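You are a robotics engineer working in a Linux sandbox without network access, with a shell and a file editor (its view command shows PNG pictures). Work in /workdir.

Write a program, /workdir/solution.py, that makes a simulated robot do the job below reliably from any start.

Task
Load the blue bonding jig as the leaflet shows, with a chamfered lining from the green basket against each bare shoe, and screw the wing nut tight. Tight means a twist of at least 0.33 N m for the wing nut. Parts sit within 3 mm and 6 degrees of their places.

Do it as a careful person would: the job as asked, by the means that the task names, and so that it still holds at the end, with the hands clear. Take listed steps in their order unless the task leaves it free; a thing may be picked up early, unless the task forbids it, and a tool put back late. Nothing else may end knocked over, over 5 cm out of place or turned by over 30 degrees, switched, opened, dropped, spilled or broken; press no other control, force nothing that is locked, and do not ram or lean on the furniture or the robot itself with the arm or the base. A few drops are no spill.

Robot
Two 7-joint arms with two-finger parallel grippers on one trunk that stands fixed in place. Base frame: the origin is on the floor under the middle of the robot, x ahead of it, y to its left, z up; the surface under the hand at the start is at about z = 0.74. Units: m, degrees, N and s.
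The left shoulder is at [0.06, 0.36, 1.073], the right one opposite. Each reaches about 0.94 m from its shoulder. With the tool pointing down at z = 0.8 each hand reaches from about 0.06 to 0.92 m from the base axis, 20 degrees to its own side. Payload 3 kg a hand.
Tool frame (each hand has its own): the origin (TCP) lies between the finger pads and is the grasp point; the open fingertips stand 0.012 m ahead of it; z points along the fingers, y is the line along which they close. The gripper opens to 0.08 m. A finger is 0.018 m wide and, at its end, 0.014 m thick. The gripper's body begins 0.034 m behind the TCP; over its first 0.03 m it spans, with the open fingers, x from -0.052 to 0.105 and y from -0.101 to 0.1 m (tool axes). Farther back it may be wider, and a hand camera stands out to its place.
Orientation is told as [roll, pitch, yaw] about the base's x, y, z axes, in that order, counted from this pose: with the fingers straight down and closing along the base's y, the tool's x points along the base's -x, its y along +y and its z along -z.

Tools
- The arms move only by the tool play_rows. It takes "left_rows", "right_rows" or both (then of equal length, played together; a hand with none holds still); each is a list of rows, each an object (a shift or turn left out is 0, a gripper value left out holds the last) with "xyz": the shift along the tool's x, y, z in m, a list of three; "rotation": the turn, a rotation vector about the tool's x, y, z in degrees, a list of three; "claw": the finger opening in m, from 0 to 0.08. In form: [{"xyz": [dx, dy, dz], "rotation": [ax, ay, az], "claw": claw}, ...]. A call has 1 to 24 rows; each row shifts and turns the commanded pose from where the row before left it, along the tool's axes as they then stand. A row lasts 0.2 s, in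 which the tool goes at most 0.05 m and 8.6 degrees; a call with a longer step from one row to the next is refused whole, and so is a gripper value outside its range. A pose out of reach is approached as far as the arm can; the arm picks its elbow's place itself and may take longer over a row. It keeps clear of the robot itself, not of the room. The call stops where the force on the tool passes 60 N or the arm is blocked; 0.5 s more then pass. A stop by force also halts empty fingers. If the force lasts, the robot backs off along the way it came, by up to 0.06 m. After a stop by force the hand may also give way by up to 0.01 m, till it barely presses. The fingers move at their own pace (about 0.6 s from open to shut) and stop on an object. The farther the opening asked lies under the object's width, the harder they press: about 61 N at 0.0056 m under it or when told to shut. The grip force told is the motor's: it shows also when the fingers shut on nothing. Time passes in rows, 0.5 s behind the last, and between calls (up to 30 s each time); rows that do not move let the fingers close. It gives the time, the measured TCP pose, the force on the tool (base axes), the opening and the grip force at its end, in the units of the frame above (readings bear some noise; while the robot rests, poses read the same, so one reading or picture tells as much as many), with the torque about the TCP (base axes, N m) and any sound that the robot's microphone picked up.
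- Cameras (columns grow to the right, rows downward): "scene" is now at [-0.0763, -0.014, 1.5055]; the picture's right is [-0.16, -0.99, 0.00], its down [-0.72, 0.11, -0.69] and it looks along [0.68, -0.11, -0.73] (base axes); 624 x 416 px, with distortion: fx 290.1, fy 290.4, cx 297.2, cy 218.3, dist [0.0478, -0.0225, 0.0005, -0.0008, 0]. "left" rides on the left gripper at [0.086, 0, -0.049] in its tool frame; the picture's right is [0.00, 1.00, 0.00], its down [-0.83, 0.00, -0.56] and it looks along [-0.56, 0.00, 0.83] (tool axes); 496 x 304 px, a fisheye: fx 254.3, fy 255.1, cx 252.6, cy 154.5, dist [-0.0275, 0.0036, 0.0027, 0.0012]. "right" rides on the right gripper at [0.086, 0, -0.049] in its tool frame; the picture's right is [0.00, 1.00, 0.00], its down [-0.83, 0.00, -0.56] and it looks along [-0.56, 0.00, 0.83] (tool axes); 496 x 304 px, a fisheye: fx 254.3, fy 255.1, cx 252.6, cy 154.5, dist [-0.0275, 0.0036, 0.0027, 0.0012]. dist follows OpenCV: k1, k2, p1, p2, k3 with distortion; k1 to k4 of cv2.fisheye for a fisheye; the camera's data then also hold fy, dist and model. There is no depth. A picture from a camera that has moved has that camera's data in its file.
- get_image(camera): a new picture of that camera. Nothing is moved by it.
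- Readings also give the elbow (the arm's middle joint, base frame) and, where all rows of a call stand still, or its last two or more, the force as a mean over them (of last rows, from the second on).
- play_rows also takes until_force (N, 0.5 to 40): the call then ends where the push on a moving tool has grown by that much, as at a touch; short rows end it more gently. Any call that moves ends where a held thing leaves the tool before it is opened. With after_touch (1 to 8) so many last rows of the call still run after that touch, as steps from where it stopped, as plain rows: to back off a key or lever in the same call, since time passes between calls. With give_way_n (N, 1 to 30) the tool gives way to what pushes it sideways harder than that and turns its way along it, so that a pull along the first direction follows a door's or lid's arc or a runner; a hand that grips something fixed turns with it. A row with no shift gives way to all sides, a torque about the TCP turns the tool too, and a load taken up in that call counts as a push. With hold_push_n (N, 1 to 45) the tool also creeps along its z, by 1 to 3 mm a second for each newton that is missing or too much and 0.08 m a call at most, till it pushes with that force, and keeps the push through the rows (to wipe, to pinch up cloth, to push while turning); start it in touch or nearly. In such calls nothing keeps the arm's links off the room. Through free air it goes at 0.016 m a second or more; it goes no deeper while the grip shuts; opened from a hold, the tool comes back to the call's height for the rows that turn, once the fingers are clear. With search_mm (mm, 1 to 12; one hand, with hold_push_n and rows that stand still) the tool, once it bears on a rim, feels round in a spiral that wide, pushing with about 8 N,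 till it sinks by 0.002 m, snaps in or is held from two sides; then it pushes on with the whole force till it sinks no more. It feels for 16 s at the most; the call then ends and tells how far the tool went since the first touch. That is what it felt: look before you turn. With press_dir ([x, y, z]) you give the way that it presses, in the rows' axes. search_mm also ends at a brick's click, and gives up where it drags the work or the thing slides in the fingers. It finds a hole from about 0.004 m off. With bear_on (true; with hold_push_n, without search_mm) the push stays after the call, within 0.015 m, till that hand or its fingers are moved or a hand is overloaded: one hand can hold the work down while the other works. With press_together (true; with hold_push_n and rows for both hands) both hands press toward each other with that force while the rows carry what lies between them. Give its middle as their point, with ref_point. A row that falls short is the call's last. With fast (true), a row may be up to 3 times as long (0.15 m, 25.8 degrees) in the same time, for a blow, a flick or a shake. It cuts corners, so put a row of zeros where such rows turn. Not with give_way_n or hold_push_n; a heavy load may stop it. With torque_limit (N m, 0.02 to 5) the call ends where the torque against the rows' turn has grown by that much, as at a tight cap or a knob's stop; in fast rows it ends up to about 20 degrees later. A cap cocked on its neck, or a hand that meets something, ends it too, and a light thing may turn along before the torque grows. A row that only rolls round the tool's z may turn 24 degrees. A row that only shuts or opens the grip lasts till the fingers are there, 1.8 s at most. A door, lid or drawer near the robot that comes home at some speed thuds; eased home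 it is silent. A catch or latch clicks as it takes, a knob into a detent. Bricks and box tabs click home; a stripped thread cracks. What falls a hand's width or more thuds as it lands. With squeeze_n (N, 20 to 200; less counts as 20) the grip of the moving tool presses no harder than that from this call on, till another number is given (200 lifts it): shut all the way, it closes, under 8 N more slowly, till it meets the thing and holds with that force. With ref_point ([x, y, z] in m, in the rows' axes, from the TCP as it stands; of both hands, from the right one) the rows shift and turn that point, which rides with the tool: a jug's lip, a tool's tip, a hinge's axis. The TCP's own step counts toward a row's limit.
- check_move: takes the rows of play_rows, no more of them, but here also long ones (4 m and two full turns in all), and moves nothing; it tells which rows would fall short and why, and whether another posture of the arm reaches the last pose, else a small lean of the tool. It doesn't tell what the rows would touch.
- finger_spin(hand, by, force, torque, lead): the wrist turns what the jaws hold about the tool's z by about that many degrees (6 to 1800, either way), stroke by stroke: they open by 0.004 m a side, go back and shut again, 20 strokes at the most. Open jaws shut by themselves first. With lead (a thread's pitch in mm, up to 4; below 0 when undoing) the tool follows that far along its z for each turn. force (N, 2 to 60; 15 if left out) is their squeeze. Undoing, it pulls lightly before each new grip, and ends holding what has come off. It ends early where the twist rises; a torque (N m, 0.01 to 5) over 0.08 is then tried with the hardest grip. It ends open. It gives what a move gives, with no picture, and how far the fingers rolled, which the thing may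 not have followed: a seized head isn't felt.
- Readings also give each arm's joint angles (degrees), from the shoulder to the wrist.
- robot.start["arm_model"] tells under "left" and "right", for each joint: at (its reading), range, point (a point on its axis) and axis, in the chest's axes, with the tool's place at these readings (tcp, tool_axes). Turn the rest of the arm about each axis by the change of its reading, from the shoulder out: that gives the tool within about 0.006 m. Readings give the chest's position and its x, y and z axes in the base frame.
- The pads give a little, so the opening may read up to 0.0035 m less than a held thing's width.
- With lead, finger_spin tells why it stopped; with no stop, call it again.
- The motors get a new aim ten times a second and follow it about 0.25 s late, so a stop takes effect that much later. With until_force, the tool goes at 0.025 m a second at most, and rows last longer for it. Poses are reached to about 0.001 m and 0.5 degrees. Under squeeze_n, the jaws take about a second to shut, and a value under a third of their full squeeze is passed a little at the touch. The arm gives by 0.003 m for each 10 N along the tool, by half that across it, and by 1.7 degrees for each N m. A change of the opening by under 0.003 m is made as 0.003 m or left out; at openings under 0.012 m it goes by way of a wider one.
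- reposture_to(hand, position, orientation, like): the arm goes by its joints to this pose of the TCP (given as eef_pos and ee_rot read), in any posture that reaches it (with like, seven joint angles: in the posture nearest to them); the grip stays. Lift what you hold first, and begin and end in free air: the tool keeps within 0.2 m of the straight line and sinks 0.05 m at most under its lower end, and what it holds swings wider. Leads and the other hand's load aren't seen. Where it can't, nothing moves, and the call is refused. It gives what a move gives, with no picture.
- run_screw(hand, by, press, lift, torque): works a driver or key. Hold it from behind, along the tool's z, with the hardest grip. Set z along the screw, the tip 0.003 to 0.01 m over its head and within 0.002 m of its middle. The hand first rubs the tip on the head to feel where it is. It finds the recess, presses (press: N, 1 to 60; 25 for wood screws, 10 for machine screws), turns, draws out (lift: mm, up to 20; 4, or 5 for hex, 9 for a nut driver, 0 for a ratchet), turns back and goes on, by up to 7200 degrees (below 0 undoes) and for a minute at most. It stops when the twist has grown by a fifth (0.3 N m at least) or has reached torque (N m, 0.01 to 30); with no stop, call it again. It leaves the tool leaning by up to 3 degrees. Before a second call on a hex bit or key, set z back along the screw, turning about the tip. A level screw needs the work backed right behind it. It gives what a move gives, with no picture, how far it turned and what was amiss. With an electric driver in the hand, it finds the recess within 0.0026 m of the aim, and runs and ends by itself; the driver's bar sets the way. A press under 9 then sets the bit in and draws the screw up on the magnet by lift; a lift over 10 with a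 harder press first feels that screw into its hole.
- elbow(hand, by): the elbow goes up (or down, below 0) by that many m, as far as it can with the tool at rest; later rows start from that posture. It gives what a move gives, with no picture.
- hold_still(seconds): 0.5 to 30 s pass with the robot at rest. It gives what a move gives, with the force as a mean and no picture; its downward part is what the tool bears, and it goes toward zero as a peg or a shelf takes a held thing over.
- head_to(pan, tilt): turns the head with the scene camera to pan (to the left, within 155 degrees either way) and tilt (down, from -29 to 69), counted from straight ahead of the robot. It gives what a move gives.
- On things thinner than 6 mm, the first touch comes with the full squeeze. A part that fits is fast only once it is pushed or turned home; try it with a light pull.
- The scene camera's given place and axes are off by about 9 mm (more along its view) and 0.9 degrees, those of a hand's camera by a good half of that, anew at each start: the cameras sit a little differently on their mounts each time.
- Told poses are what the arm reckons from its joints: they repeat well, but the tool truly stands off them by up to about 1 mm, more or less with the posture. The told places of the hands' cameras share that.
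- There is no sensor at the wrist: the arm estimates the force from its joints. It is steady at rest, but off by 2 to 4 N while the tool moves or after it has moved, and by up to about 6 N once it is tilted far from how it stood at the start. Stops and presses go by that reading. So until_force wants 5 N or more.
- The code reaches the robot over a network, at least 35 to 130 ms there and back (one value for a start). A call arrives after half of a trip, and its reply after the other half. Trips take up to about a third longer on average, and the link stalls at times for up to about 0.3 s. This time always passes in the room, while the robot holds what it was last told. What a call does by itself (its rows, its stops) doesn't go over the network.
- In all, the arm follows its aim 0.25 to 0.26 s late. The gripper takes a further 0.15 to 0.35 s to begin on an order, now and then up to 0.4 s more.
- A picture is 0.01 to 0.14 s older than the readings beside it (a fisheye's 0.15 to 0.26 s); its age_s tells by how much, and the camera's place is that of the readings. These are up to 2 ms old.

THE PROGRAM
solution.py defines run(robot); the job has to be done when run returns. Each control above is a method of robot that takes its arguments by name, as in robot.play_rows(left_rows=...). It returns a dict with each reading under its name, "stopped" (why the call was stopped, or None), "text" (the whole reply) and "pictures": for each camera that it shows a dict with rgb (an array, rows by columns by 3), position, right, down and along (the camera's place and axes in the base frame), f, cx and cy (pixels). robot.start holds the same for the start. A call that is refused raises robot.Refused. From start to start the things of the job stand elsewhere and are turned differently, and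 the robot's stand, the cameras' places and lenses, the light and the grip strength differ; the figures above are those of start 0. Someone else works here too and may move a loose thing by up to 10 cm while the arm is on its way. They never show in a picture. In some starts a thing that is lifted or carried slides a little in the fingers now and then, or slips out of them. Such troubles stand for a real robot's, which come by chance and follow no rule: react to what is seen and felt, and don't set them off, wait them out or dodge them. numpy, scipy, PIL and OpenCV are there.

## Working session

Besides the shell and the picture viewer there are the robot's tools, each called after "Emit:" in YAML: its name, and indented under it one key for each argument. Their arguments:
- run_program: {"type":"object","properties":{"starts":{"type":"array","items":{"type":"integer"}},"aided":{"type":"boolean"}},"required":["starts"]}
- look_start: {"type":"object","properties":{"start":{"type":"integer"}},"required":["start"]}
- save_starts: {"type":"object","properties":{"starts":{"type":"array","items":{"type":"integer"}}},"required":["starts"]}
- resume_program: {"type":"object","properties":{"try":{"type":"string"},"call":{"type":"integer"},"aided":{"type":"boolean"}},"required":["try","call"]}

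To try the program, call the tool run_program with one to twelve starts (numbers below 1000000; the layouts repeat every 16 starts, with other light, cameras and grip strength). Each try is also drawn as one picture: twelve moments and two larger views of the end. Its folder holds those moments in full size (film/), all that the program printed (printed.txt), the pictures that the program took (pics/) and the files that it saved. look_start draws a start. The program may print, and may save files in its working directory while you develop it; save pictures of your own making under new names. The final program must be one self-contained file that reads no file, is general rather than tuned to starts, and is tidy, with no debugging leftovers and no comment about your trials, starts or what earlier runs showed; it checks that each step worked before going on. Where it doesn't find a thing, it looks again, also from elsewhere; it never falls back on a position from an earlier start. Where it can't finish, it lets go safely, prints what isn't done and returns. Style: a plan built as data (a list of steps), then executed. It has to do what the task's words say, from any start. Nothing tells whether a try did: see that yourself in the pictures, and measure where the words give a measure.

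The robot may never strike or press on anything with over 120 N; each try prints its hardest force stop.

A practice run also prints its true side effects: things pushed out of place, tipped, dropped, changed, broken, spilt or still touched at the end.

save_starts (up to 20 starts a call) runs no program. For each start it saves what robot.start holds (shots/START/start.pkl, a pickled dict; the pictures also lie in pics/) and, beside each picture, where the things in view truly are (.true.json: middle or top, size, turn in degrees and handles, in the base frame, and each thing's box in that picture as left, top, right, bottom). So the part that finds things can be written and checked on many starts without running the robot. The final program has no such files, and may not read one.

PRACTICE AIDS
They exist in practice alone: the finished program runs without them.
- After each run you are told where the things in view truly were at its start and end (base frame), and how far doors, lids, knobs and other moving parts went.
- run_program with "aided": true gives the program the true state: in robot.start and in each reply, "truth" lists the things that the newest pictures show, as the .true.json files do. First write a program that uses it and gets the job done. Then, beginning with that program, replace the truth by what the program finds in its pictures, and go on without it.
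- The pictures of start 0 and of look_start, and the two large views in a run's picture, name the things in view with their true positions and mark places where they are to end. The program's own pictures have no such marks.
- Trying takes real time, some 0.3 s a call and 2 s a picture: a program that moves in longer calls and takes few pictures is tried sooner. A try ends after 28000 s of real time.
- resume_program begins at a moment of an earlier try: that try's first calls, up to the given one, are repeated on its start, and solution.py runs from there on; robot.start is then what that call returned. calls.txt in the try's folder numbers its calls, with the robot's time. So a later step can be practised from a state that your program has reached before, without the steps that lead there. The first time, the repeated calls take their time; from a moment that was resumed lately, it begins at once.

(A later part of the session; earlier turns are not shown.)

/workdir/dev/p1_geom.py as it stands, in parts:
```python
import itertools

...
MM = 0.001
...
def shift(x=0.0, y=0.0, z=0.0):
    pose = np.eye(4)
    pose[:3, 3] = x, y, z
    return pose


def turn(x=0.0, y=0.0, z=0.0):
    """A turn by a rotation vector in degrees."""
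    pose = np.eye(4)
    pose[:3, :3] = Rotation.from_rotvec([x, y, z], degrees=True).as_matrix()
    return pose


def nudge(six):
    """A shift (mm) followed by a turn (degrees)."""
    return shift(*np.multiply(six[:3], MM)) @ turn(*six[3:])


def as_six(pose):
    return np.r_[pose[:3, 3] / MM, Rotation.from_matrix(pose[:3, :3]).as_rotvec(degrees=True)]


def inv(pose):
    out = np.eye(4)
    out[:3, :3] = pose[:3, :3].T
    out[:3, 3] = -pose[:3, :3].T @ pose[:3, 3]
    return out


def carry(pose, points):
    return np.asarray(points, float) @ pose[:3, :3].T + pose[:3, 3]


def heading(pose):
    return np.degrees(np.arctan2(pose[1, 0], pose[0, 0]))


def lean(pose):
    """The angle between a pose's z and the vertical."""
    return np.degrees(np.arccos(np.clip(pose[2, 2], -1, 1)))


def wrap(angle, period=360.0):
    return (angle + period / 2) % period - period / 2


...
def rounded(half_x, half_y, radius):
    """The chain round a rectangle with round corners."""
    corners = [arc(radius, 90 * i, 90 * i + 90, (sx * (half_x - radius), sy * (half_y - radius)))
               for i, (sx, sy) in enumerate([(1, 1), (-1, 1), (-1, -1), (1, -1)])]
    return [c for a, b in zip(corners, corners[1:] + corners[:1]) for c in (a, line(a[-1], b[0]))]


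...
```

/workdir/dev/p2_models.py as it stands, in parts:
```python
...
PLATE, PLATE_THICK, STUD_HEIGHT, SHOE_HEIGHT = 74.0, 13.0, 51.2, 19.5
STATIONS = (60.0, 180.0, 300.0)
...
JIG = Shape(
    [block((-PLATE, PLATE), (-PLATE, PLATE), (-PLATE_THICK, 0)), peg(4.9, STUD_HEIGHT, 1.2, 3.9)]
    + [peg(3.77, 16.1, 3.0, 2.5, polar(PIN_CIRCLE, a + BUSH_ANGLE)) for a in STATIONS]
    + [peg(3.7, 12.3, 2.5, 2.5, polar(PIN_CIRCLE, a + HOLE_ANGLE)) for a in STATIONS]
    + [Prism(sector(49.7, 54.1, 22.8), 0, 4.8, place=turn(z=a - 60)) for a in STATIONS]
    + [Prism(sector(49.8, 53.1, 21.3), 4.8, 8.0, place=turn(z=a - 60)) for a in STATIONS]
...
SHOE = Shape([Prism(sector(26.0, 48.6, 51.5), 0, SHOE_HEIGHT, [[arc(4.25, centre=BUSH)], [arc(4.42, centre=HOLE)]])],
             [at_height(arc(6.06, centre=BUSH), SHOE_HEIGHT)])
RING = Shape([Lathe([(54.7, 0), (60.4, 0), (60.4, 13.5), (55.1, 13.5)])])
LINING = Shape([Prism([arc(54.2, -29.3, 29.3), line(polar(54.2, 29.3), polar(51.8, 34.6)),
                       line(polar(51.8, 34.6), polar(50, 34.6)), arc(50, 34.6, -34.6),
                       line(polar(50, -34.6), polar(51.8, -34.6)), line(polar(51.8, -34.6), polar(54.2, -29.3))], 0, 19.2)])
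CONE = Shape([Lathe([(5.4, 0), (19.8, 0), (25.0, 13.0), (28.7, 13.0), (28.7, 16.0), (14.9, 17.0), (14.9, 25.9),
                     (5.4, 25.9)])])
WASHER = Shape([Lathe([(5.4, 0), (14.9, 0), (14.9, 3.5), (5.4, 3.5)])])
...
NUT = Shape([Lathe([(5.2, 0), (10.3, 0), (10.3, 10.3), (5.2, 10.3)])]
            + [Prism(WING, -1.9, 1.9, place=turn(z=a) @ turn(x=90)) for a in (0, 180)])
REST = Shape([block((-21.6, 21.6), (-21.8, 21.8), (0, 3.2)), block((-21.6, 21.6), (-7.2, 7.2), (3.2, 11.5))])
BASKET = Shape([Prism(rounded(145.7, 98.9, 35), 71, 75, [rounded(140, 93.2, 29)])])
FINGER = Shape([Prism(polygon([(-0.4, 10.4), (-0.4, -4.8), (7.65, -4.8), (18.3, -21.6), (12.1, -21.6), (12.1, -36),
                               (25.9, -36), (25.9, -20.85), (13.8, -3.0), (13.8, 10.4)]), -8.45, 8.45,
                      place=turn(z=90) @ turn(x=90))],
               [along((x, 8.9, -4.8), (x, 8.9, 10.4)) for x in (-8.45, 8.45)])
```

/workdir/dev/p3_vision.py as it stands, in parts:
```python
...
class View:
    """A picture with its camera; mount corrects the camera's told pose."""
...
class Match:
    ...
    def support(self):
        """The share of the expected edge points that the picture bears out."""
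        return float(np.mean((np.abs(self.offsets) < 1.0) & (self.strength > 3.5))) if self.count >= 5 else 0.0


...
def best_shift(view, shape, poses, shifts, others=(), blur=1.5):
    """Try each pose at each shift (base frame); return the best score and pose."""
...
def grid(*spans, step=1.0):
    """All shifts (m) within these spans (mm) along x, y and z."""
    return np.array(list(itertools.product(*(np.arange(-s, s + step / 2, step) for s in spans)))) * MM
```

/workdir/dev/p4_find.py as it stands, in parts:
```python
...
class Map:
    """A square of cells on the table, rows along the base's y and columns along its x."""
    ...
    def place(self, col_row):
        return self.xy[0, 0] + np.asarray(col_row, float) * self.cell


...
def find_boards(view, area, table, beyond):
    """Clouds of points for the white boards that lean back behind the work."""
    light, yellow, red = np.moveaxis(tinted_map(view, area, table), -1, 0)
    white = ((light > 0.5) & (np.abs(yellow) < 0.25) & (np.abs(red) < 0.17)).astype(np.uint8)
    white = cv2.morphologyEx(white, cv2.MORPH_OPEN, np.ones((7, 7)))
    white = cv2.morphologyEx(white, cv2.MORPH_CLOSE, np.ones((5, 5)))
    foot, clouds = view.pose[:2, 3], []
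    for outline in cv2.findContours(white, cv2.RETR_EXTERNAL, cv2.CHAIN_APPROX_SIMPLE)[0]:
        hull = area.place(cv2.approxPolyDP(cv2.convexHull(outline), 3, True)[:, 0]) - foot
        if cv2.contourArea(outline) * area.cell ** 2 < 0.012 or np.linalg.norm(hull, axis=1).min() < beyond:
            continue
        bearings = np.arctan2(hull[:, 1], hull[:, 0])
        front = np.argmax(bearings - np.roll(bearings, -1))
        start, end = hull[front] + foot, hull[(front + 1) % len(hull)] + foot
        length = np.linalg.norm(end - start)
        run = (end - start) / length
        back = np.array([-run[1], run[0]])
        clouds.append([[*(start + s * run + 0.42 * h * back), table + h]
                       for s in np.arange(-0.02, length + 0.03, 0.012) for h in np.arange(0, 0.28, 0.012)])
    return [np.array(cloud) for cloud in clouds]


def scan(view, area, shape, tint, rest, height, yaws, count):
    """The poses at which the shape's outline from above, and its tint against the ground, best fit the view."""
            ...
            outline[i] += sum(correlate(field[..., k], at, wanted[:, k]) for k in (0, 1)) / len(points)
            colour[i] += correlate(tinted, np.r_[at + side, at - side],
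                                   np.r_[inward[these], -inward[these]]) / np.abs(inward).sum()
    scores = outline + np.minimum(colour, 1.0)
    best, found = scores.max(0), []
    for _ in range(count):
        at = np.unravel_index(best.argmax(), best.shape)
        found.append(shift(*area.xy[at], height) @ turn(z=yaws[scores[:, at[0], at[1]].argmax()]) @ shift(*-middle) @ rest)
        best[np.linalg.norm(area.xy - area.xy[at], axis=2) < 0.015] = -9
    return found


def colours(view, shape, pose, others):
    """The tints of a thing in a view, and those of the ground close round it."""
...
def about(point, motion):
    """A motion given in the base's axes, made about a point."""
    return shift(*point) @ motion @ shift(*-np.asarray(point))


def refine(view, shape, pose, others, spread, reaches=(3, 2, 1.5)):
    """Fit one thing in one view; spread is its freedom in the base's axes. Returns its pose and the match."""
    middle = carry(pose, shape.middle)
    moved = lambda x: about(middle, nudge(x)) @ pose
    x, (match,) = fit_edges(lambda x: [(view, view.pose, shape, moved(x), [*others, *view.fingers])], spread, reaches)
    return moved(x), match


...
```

View /workdir/v/a.png

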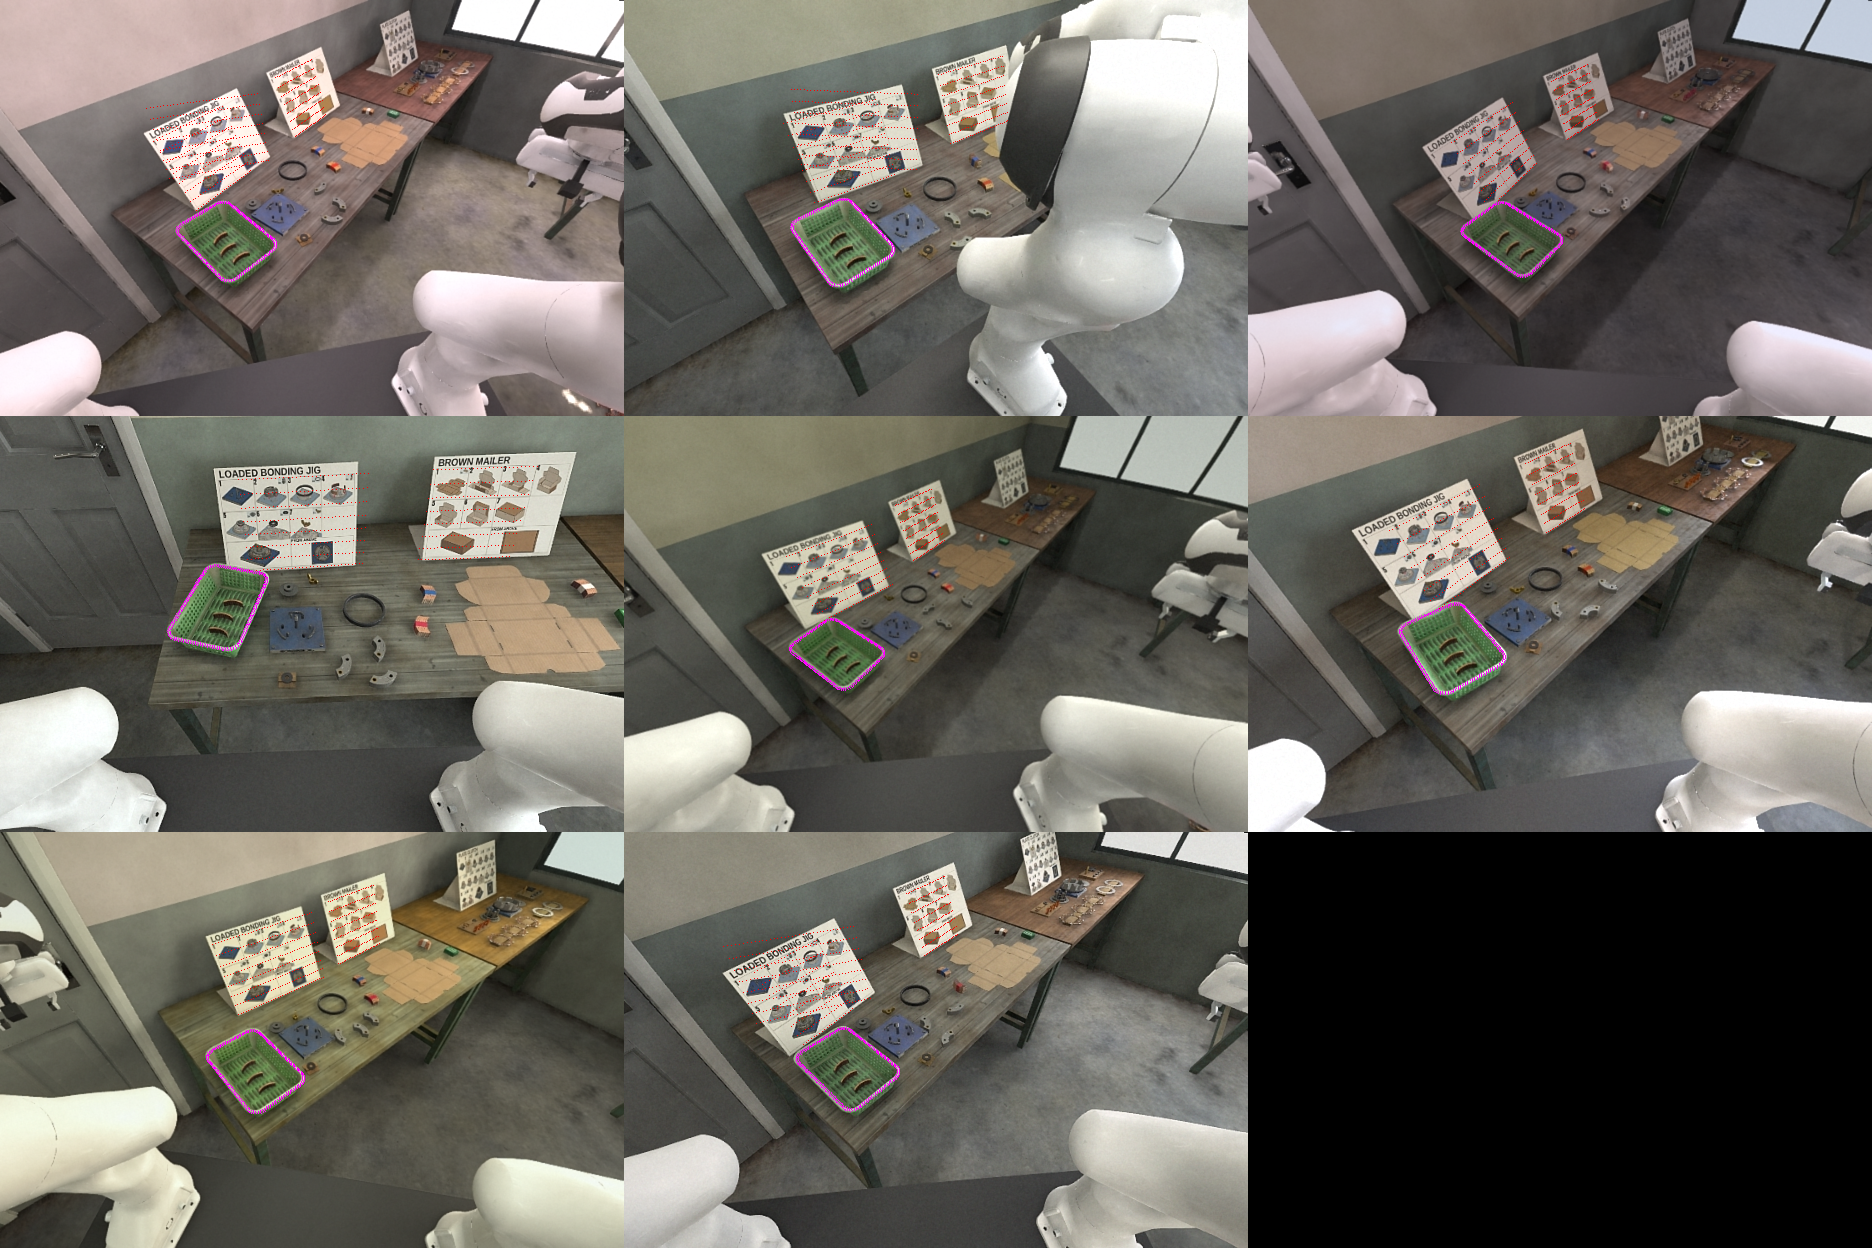

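```bash
cd /workdir/dev; python - <<'E'
s=open('p4_find.py').read()
s=s.replace("white = cv2.morphologyEx(white, cv2.MORPH_CLOSE, np.ones((5, 5)))","white = cv2.morphologyEx(white, cv2.MORPH_CLOSE, np.ones((19, 19)))")
s=s.replace("np.arange(-0.02, length + 0.03, 0.012)","np.arange(-0.08, length + 0.08, 0.012)")
s=s.replace("best[np.linalg.norm(area.xy - area.xy[at], axis=2) < 0.015] = -9","best[np.linalg.norm(area.xy - area.xy[at], axis=2) < 0.028] = -9")
open('p4_find.py','w').write(s)
E
cat > p5_hand.py <<'E'


# ---------------------------------------------------------------- the hands

DOWN = turn(y=180)
FINGERTIP, OPEN = 12.0, 80.0
FINGER_BOXES = np.array([[(-9, 0, -4), (9, 14, 12)], [(-10, 6, -13), (10, 21, -4)], [(-10.5, 11, -36), (10.5, 26, -13)]])
BODY_BOXES = np.array([[(-19, -102, -116), (19, 102, -34)], [(-31, -80, -105), (31, 80, -70)],
                       [(-53, -18, -82), (-28, 18, -44)], [(72, -14, -84), (110, 14, -49)],
                       [(25, -6, -98), (80, 6, -68)], [(-50, -50, -280), (50, 90, -105)]])
STRIDE, LOADED_STRIDE, NEAR_STRIDE, CREEP, SWING = 40.0, 25.0, 10.0, 1.7, 8.0
TOUCH = 8.0


class Trouble(Exception):
    """An attempt that has to be given up and made anew."""


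def tool_pose(point, yaw, pitch=0.0, roll=0.0):
    return shift(*point) @ turn(z=yaw) @ turn(y=pitch) @ turn(x=roll) @ DOWN


def raised(pose, by):
    return shift(z=by * MM) @ pose


def yaw_and_tilt(pose):
    """A tool's orientation as a heading and a tilt (rotation vector) from pointing down at that heading."""
    level = pose @ DOWN
    yaw = np.degrees(np.arctan2(level[1, 0] - level[0, 1], level[0, 0] + level[1, 1]))
    return yaw, as_six(turn(z=-yaw) @ level)[3:]


def hand_boxes(opening, narrowest=None):
    """Boxes (tool frame) round the hand, with the room that its fingers sweep between two openings."""
    finger = FINGER_BOXES + np.array([[0, opening if narrowest is None else narrowest, 0], [0, opening, 0]]) / 2
    return np.concatenate([finger, np.sort(finger * [1, -1, 1], 1), BODY_BOXES]) * MM


def lowest(pose, boxes):
    """The height of the boxes' lowest corner."""
    return pose[2, 3] + (boxes * pose[2, :3]).min(1).sum(1).min()


def gap(pose, boxes, points):
    """The least distance (mm, 40 at most) from the points to the boxes."""
    points = carry(inv(pose), points)
    points = points[np.all((points > boxes.min((0, 1)) - 0.04) & (points < boxes.max((0, 1)) + 0.04), 1)]
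    beyond = np.maximum(np.maximum(boxes[:, :1] - points, points - boxes[:, 1:]), 0)
    return np.sqrt(np.einsum("bpk,bpk->bp", beyond, beyond).min(initial=0.04 ** 2)) / MM


def crowding(pose, boxes, clouds):
    """How close the boxes come to the clouds (points, margin); infinite inside a margin."""
    cost = 0.0
    for points, margin in clouds:
        spare = gap(pose, boxes, points) / margin - 1
        if spare < 0:
            return np.inf
        cost += 2 * np.exp(-1.5 * spare)
    return cost


def cheapest(options, extra):
    """Of the options (cost, item) the one that costs least together with extra(item); (inf, None) if none does."""
    best = np.inf, None
    for cost, item in sorted(options, key=lambda option: option[0]):
        if cost >= best[0]:
            break
        cost += extra(item)
        if cost < best[0]:
            best = cost, item
    return best


class Hand:
    """One arm: its readings, the pose it was last told to take (aim), its camera and its moves."""

    def __init__(self, robot, side):
        self.robot, self.side, self.sign = robot, side, 1 if side == "left" else -1
        start = robot.start
        self.shoulder = np.add(start["chest position"], start["arm_model"][side]["point"][1])
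        self.read(start)
        self.aim = self.pose
        self.camera = inv(self.pose) @ View(start["pictures"][side]).told
        self.mount, self.calibrated = np.eye(4), False
        self.park = tool_pose((0.30, 0.66 * self.sign, 1.08), 50 * self.sign)

    def read(self, reply):
        roll, pitch, yaw = reply[self.side + "_ee_rot"]
        self.pose = tool_pose(reply[self.side + "_eef_pos"], yaw, pitch, roll)
        self.opening = reply[self.side + "_grip_width"] / MM
        self.force = np.array(reply[self.side + "_ft_force"])
        self.moment = np.array(reply[self.side + "_moment"])

    def stretch(self, pose):
        """The distance from the shoulder to the wrist."""
        axis = pose[:3, 2]
        flange = pose[:3, 3] - 0.207 * axis - self.shoulder
        return np.hypot(flange @ axis, np.linalg.norm(flange - (flange @ axis) * axis) - 0.088)

    def bearing(self, point):
        return np.degrees(np.arctan2(point[1] - self.shoulder[1], point[0] - self.shoulder[0]))

    def twist(self, pose):
        """The tool's heading against the arm's, counted from the middle of the wrist's range."""
        return wrap(yaw_and_tilt(pose)[0] - self.bearing(pose[:3, 3] - 0.207 * pose[:3, 2]) + 55 * self.sign)

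    def strain(self, pose, slack=0.0):
        """How awkward a pose is for this arm; infinite out of its reach."""
        stretch, twist = self.stretch(pose), abs(self.twist(pose))
        if not 0.225 - slack * MM < stretch < 0.708 + slack * MM or twist > 170 + slack:
            return np.inf
        return 50 * max(stretch - 0.66, 0.28 - stretch, 0) + 0.15 * max(twist - 145, 0) + 0.004 * twist

    def path(self, start, goal, stride):
        """The poses, one a row, from start to goal; the heading goes round the way that the wrist allows."""
        (yaw, tilt), (end_yaw, end_tilt) = yaw_and_tilt(start), yaw_and_tilt(goal)
        swing, way = wrap(end_yaw - yaw), goal[:3, 3] - start[:3, 3]
        if abs(swing) > 10 or np.linalg.norm(way[:2]) > 0.05:
            free = self.twist(goal) - self.twist(start) + self.bearing(goal[:3, 3]) - self.bearing(start[:3, 3])
            swing += 360 * round((free - swing) / 360)
        count = int(max(np.linalg.norm(way) / (stride * MM), (abs(swing) + np.linalg.norm(end_tilt - tilt)) / SWING)) + 1
        return [shift(*(start[:3, 3] + part * way)) @ turn(z=yaw + part * swing)
                @ turn(*(tilt + part * (end_tilt - tilt))) @ DOWN for part in np.arange(1, count + 1) / count]

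    def play(self, poses, opening=None, **options):
        """Play the poses as rows; returns why they were stopped, or None."""
        for first in range(0, len(poses), 24):
            rows = []
            for pose in poses[first:first + 24]:
                step, self.aim = as_six(inv(self.aim) @ pose), pose
                rows.append({"xyz": (step[:3] * MM).tolist(), "rotation": step[3:].tolist()})
                if opening is not None:
                    rows[-1]["claw"] = float(np.clip(opening, 0, OPEN) * MM)
            reply = self.robot.play_rows(**{self.side + "_rows": rows}, **options)
            self.read(reply)
            if reply["stopped"]:
                self.aim = self.pose
                return reply["stopped"]
        off = as_six(inv(self.aim) @ self.pose)
        if np.linalg.norm(off[:3]) > 8 or np.linalg.norm(off[3:]) > 4:
            self.aim = self.pose
            return "the arm fell short"
        return None

    def move(self, *goals, stride=STRIDE, opening=None):
        """Go through free air by straight lines, coming to rest at each goal."""
        poses = [self.aim]
        for goal in goals:
            if np.abs(as_six(inv(poses[-1]) @ goal)).max() > 0.05:
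                poses += self.path(poses[-1], goal, stride) + [goal]
        stopped = self.play(poses[1:] or poses, opening)
        if stopped:
            raise Trouble(f"the {self.side} arm was held up: {stopped}")

    def trim(self, goal, within=0.35):
        """Go to a goal close by, and take up what the arm's dead band leaves."""
        for gain in (1.0, 0.8, 0.8):
            off = as_six(inv(self.pose) @ goal)
            if np.hypot(*off[:2]) < within and abs(off[2]) < 2 * within and np.abs(off[3:]).max() < 1.2 * within:
                return
            self.move(self.aim @ nudge(gain * off), stride=NEAR_STRIDE)

    def lower(self, by, until=TOUCH):
        """Creep straight down; returns how much of the way (mm) is left where something was touched."""
        end = self.pose[2, 3] - by * MM
        stopped = self.play(self.path(self.aim, raised(self.aim, -by), CREEP), until_force=until)
        return (self.pose[2, 3] - end) / MM if stopped else 0.0

    def grip(self, opening, **options):
        self.play([self.aim], opening, **options)

    def look(self):
        view = View(self.robot.get_image(camera=self.side)["pictures"][self.side], self.mount)
        view.tool = view.told @ inv(self.camera)
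        view.fingers = [(FINGER, view.tool @ turn(z=side) @ shift(y=self.opening * MM / 2)) for side in (0, 180)]
        return view

    def looking_at(self, target, distance, yaw, pitch):
        """The tool's pose with the target straight before its camera."""
        pose = tool_pose((0, 0, 0), yaw, pitch)
        return shift(*(target - carry(pose @ self.camera @ self.mount, (0, 0, distance)))) @ pose
E
cat > p6_kinds.py <<'E'


# ---------------------------------------------------------------- the parts and the plan

@dataclass(eq=False)
class Kind:
    """A sort of part: how it looks, how it is gripped and how it is let go (mm, degrees)."""
    name: str
    shape: Shape
    period: float                   # it looks the same after this turn; 0 if it is round
    hues: tuple                     # the ranges of its yellowness and redness
    tint: tuple                     # weights of the tints in which it stands out from the ground
    grips: tuple = ()               # the fingertips' place on it and the tool's heading there
    width: float = 0.0              # the opening with the part between the pads
    opening: float = OPEN           # the opening before the grip
    entry: float = 0.0              # the height over its seat at which it can first touch the jig
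    fall: float = 0.0               # the greatest height over its seat at which it may be let go
    pitches: tuple = (0, 8, -8, 16, -16, 24, 32)
    rolls: tuple = (0,)
    floors: tuple = (0,)            # the heights over the table at which it is looked for

    def spins(self):
        return np.arange(0, 360, self.period or 15)

    def gripping(self, grip, pitch, roll=0):
        """The tool's pose in the part's frame; the fingertips' lowest corner stays near the grip's height."""
        x, y, z, yaw = grip
        z += 6 * abs(np.sin(np.radians(pitch)))
        return tool_pose(np.array([x, y, z]) * MM, yaw, pitch, roll) @ shift(z=-FINGERTIP * MM)


@dataclass(eq=False)
class Part:
    kind: Kind
    pose: np.ndarray
    quality: float = 0.0

    @property
    def middle(self):
        return carry(self.pose, self.kind.shape.middle)

    @property
    def body(self):
        return self.kind.shape, self.pose


GREY, ORANGE, BRASS = ((-0.2, 0.28), (-0.2, 0.17)), ((0.2, 0.9), (0.0, 0.45)), ((0.38, 1.7), (-0.08, 0.4))
SHOES = Kind("shoe", SHOE, 360, GREY, (0.2, 0, 0), ((30.3, 0, 10.5, 0), (30.3, 0, 10.5, 180)),
             width=76.0, entry=16.1, fall=9.5)
RINGS = Kind("clamp ring", RING, 0, GREY, (-0.4, 0, 0), ((0, 57.6, 7, 0), (0, 57.6, 7, 180)),
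             width=6.3, opening=24, entry=19.5, fall=17)
LININGS = Kind("lining", LINING, 360, ORANGE, (0, 0.6, 1.4), ((51.7, 0, 12, 90), (51.7, 0, 12, 270)),
               width=4.9, opening=22, entry=19.5, fall=11.5, pitches=(0, 6, 12, 18, -6), floors=(3,),
               rolls=(0, 5, -5, 10, -10, 14, -14, 18, -18, 23, -23))
CONES = Kind("spreader cone", CONE, 0, GREY, (0, 0, 0), ((0, 0, 18.5, 0),), width=29.8, opening=44, entry=44.2, fall=20)
WASHERS = Kind("washer", WASHER, 0, GREY, (-0.2, -0.3, 0), ((0, 0, -2.5, 0), (0, 0, 1.2, 0)),
               width=29.8, opening=44, entry=18.2, fall=9, floors=(12, 0))
NUTS = Kind("wing nut", NUT, 180, BRASS, (0, 1.2, 0), ((0, 0, 8, 90),), width=48.6, opening=62, entry=14.2, fall=0)
BASKETS = Kind("basket", BASKET, 180, ((-9, 9), (-9, 9)), (0, 0, 0))

CONE_SEAT, WASHER_SEAT, NUT_SEAT = 7.0, 33.0, 37.0
ROUND_THE_JIG = tuple(turn(z=station) for station in STATIONS)

PLAN = (
    [("load", SHOES, ROUND_THE_JIG, "put a shoe on its pins")] * 3
    + [("load", RINGS, [shift()], "lay the clamp ring round the shoes")]
    + [("load", LININGS, ROUND_THE_JIG, "stand a lining between a shoe and the ring")] * 3
    + [("load", CONES, [shift(z=CONE_SEAT * MM)], "put the spreader cone on the stud"),
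       ("load", WASHERS, [shift(z=WASHER_SEAT * MM)], "put the washer on the cone"),
       ("screw", NUTS, [shift(z=NUT_SEAT * MM)], "screw the wing nut tight")])
E
sed -i 's/^import itertools$/import itertools\nfrom dataclasses import dataclass/' p1_geom.py
cat > p7_bench.py <<'E'


# ---------------------------------------------------------------- what is known of the bench

TABLE_GUESS, BASKET_FLOOR, GOOD = 0.74, 3.0, 1.25
BASKET_WALLS = MM * np.vstack(
    [np.c_[wall, np.full(len(wall), z)] for z in (10, 25, 40, 55, 66, 76)
     for wall in [np.vstack(rounded(116 + z * 0.32, 70 + z * 0.3, 25))[::7]]]
    + [np.c_[rim, np.full(len(rim), z)] for z in (66, 76) for rim in [np.vstack(rounded(147, 100, 28))[::7]]])


def level(pose):
    return shift(*pose[:3, 3]) @ turn(z=heading(pose))


def misfit(kind, pose, wanted):
    """How far a part is from a pose: the distance of its middle (mm) and the angle (degrees) that matters."""
    off = inv(wanted) @ pose
    angle = np.hypot(lean(off), wrap(heading(off), kind.period) if kind.period else 0)
    return np.linalg.norm(carry(off, kind.shape.middle) - kind.shape.middle) / MM, angle


class Bench:
    """The jig, the table, the parts on both, and the other things that the hands must keep off."""

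    def __init__(self):
        self.jig, self.table, self.basket, self.rest = None, TABLE_GUESS, None, None
        self.boards, self.loose, self.placed, self.vacated = [], [], [], []

    def set_jig(self, pose):
        self.jig, self.table = level(pose), pose[2, 3] - (PLATE_THICK + 0.4) * MM

    def bodies(self, without=None):
        """What may hide a thing from a camera."""
        return [(JIG, self.jig)] + [part.body for part in self.placed + self.loose if part is not without]

    def clouds(self, without=None, margin=0.0):
        """What a hand must keep off, each with its margin."""
        clouds = [(board, 12.0) for board in self.boards]
        if self.basket:
            clouds.append((carry(self.basket.pose, BASKET_WALLS), 4.0))
        if self.rest is not None:
            clouds.append((carry(self.rest, REST.cloud), 0.7))
        clouds += [(carry(p.pose, p.kind.shape.cloud), 1.5) for p in self.loose if p is not without]
        work = [carry(self.jig, JIG.cloud)] + [carry(p.pose, p.kind.shape.cloud) for p in self.placed if p is not without]
        return [(points, max(least, margin)) for points, least in clouds + [(np.vstack(work), 0.7)]]

    def in_basket(self, point):
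        return bool(self.basket) and bool(np.all(np.abs(carry(inv(self.basket.pose), point)[:2]) < [0.125, 0.08]))

    def judge(self, view, kind, pose, match, others):
        """The part at a fitted pose with the quality of its fit, which is 0 if too little shows or its hue is wrong."""
        thing, ground = colours(view, kind.shape, pose, others)
        outline = best_shift(view, kind.shape, [pose], np.zeros((1, 3)), [*others, *view.fingers], 1.0)[0]
        standing_out = np.dot(kind.tint, thing - ground)
        right_hue = all(low < hue < high for hue, (low, high) in zip(thing[1:], kind.hues))
        if match.count < 0.35 * len(kind.shape.points) or not right_hue or (kind.hues != GREY and standing_out < 0.25 * any(kind.tint)):
            return Part(kind, pose)
        return Part(kind, pose, match.support() + outline + 0.5 * np.clip(standing_out, 0, 1))

    def examine(self, view, kind, guess, span, others):
        """Fit a resting part within span (mm) of a guess."""
        middle = carry(guess, kind.shape.middle)
        turns = (0, -6, 6, -12, 12) if kind.period and kind is not BASKETS else (0,)
        pose = best_shift(view, kind.shape, [about(middle, turn(z=a)) @ guess for a in turns],
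                          grid(span, span, 0, step=span / 8), [*others, *view.fingers], 1.0)[1]
        pose, match = refine(view, kind.shape, pose, others, [3, 3, 0.4, 0.01, 0.01, 4 if kind.period else 0.01])
        return self.judge(view, kind, pose, match, others)

    def notice(self, view, kind):
        """Add the parts of this kind that a view shows lying about."""
        centre = view.pose[:3, 3] + view.pose[:3, 2] * (self.table - view.pose[2, 3]) / view.pose[2, 2]
        area = Map(centre, 0.27, 0.004 if kind is BASKETS else 0.0015)
        yaws = np.arange(0, kind.period, {LININGS: 7.5, SHOES: 7.5, BASKETS: 3}.get(kind, 15)) if kind.period else [0]
        found = []
        for floor in kind.floors:
            for guess in scan(view, area, kind.shape, kind.tint, np.eye(4), self.table + floor * MM, yaws,
                              {LININGS: 6, SHOES: 5, BASKETS: 1}.get(kind, 3)):
                if kind is LININGS and not self.in_basket(carry(guess, kind.shape.middle)):
                    guess = raised(guess, -floor)
                found.append(self.examine(view, kind, guess, 12, []))
        for part in sorted(found, key=lambda p: -p.quality):
            if part.quality > GOOD and np.linalg.norm(part.middle - view.pose[:3, 3]) < 0.42:
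                self.add(part)

    def add(self, part):
        """Keep a sighting, unless a better one or the loaded jig has its place."""
        if part.kind is BASKETS:
            self.basket = part
            return
        apart = lambda other: np.linalg.norm((other.middle - part.middle)[:2])
        rivals = [other for other in self.loose if apart(other) < 0.022]
        rank = lambda p: p.quality + (p.kind is CONES)
        if np.linalg.norm((part.middle - self.jig[:3, 3])[:2]) > 0.065 and all(rank(o) < rank(part) for o in rivals):
            self.loose = [other for other in self.loose if other not in rivals] + [part]

    def see_rest(self, view, washer):
        """Fit the rest under a washer; without one, the washer lies on the table."""
        others = [washer.body]
        poses = [shift(*washer.pose[:2, 3], self.table) @ turn(z=yaw) for yaw in range(0, 180, 6)]
        pose = best_shift(view, REST, poses, grid(4, 4, 0, step=2), others + view.fingers)[1]
        pose, match = refine(view, REST, pose, others, [2, 2, 0.4, 0.01, 0.01, 3])
        if match.support() > 0.55:
            self.rest = pose

    def jig_in(self, view, others):
        """The jig as this view has it, which takes up the arm's error at this pose."""
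        others = [part.body for part in self.placed + self.loose] + others
        pose, match = refine(view, JIG, self.jig, others, [1.0, 1.0, 0.5, 0.15, 0.15, 0.3], (4, 3, 2, 1.5))
        return pose if match.count > 150 and match.support() > 0.45 else self.jig
E
```

```text
(no output)
```

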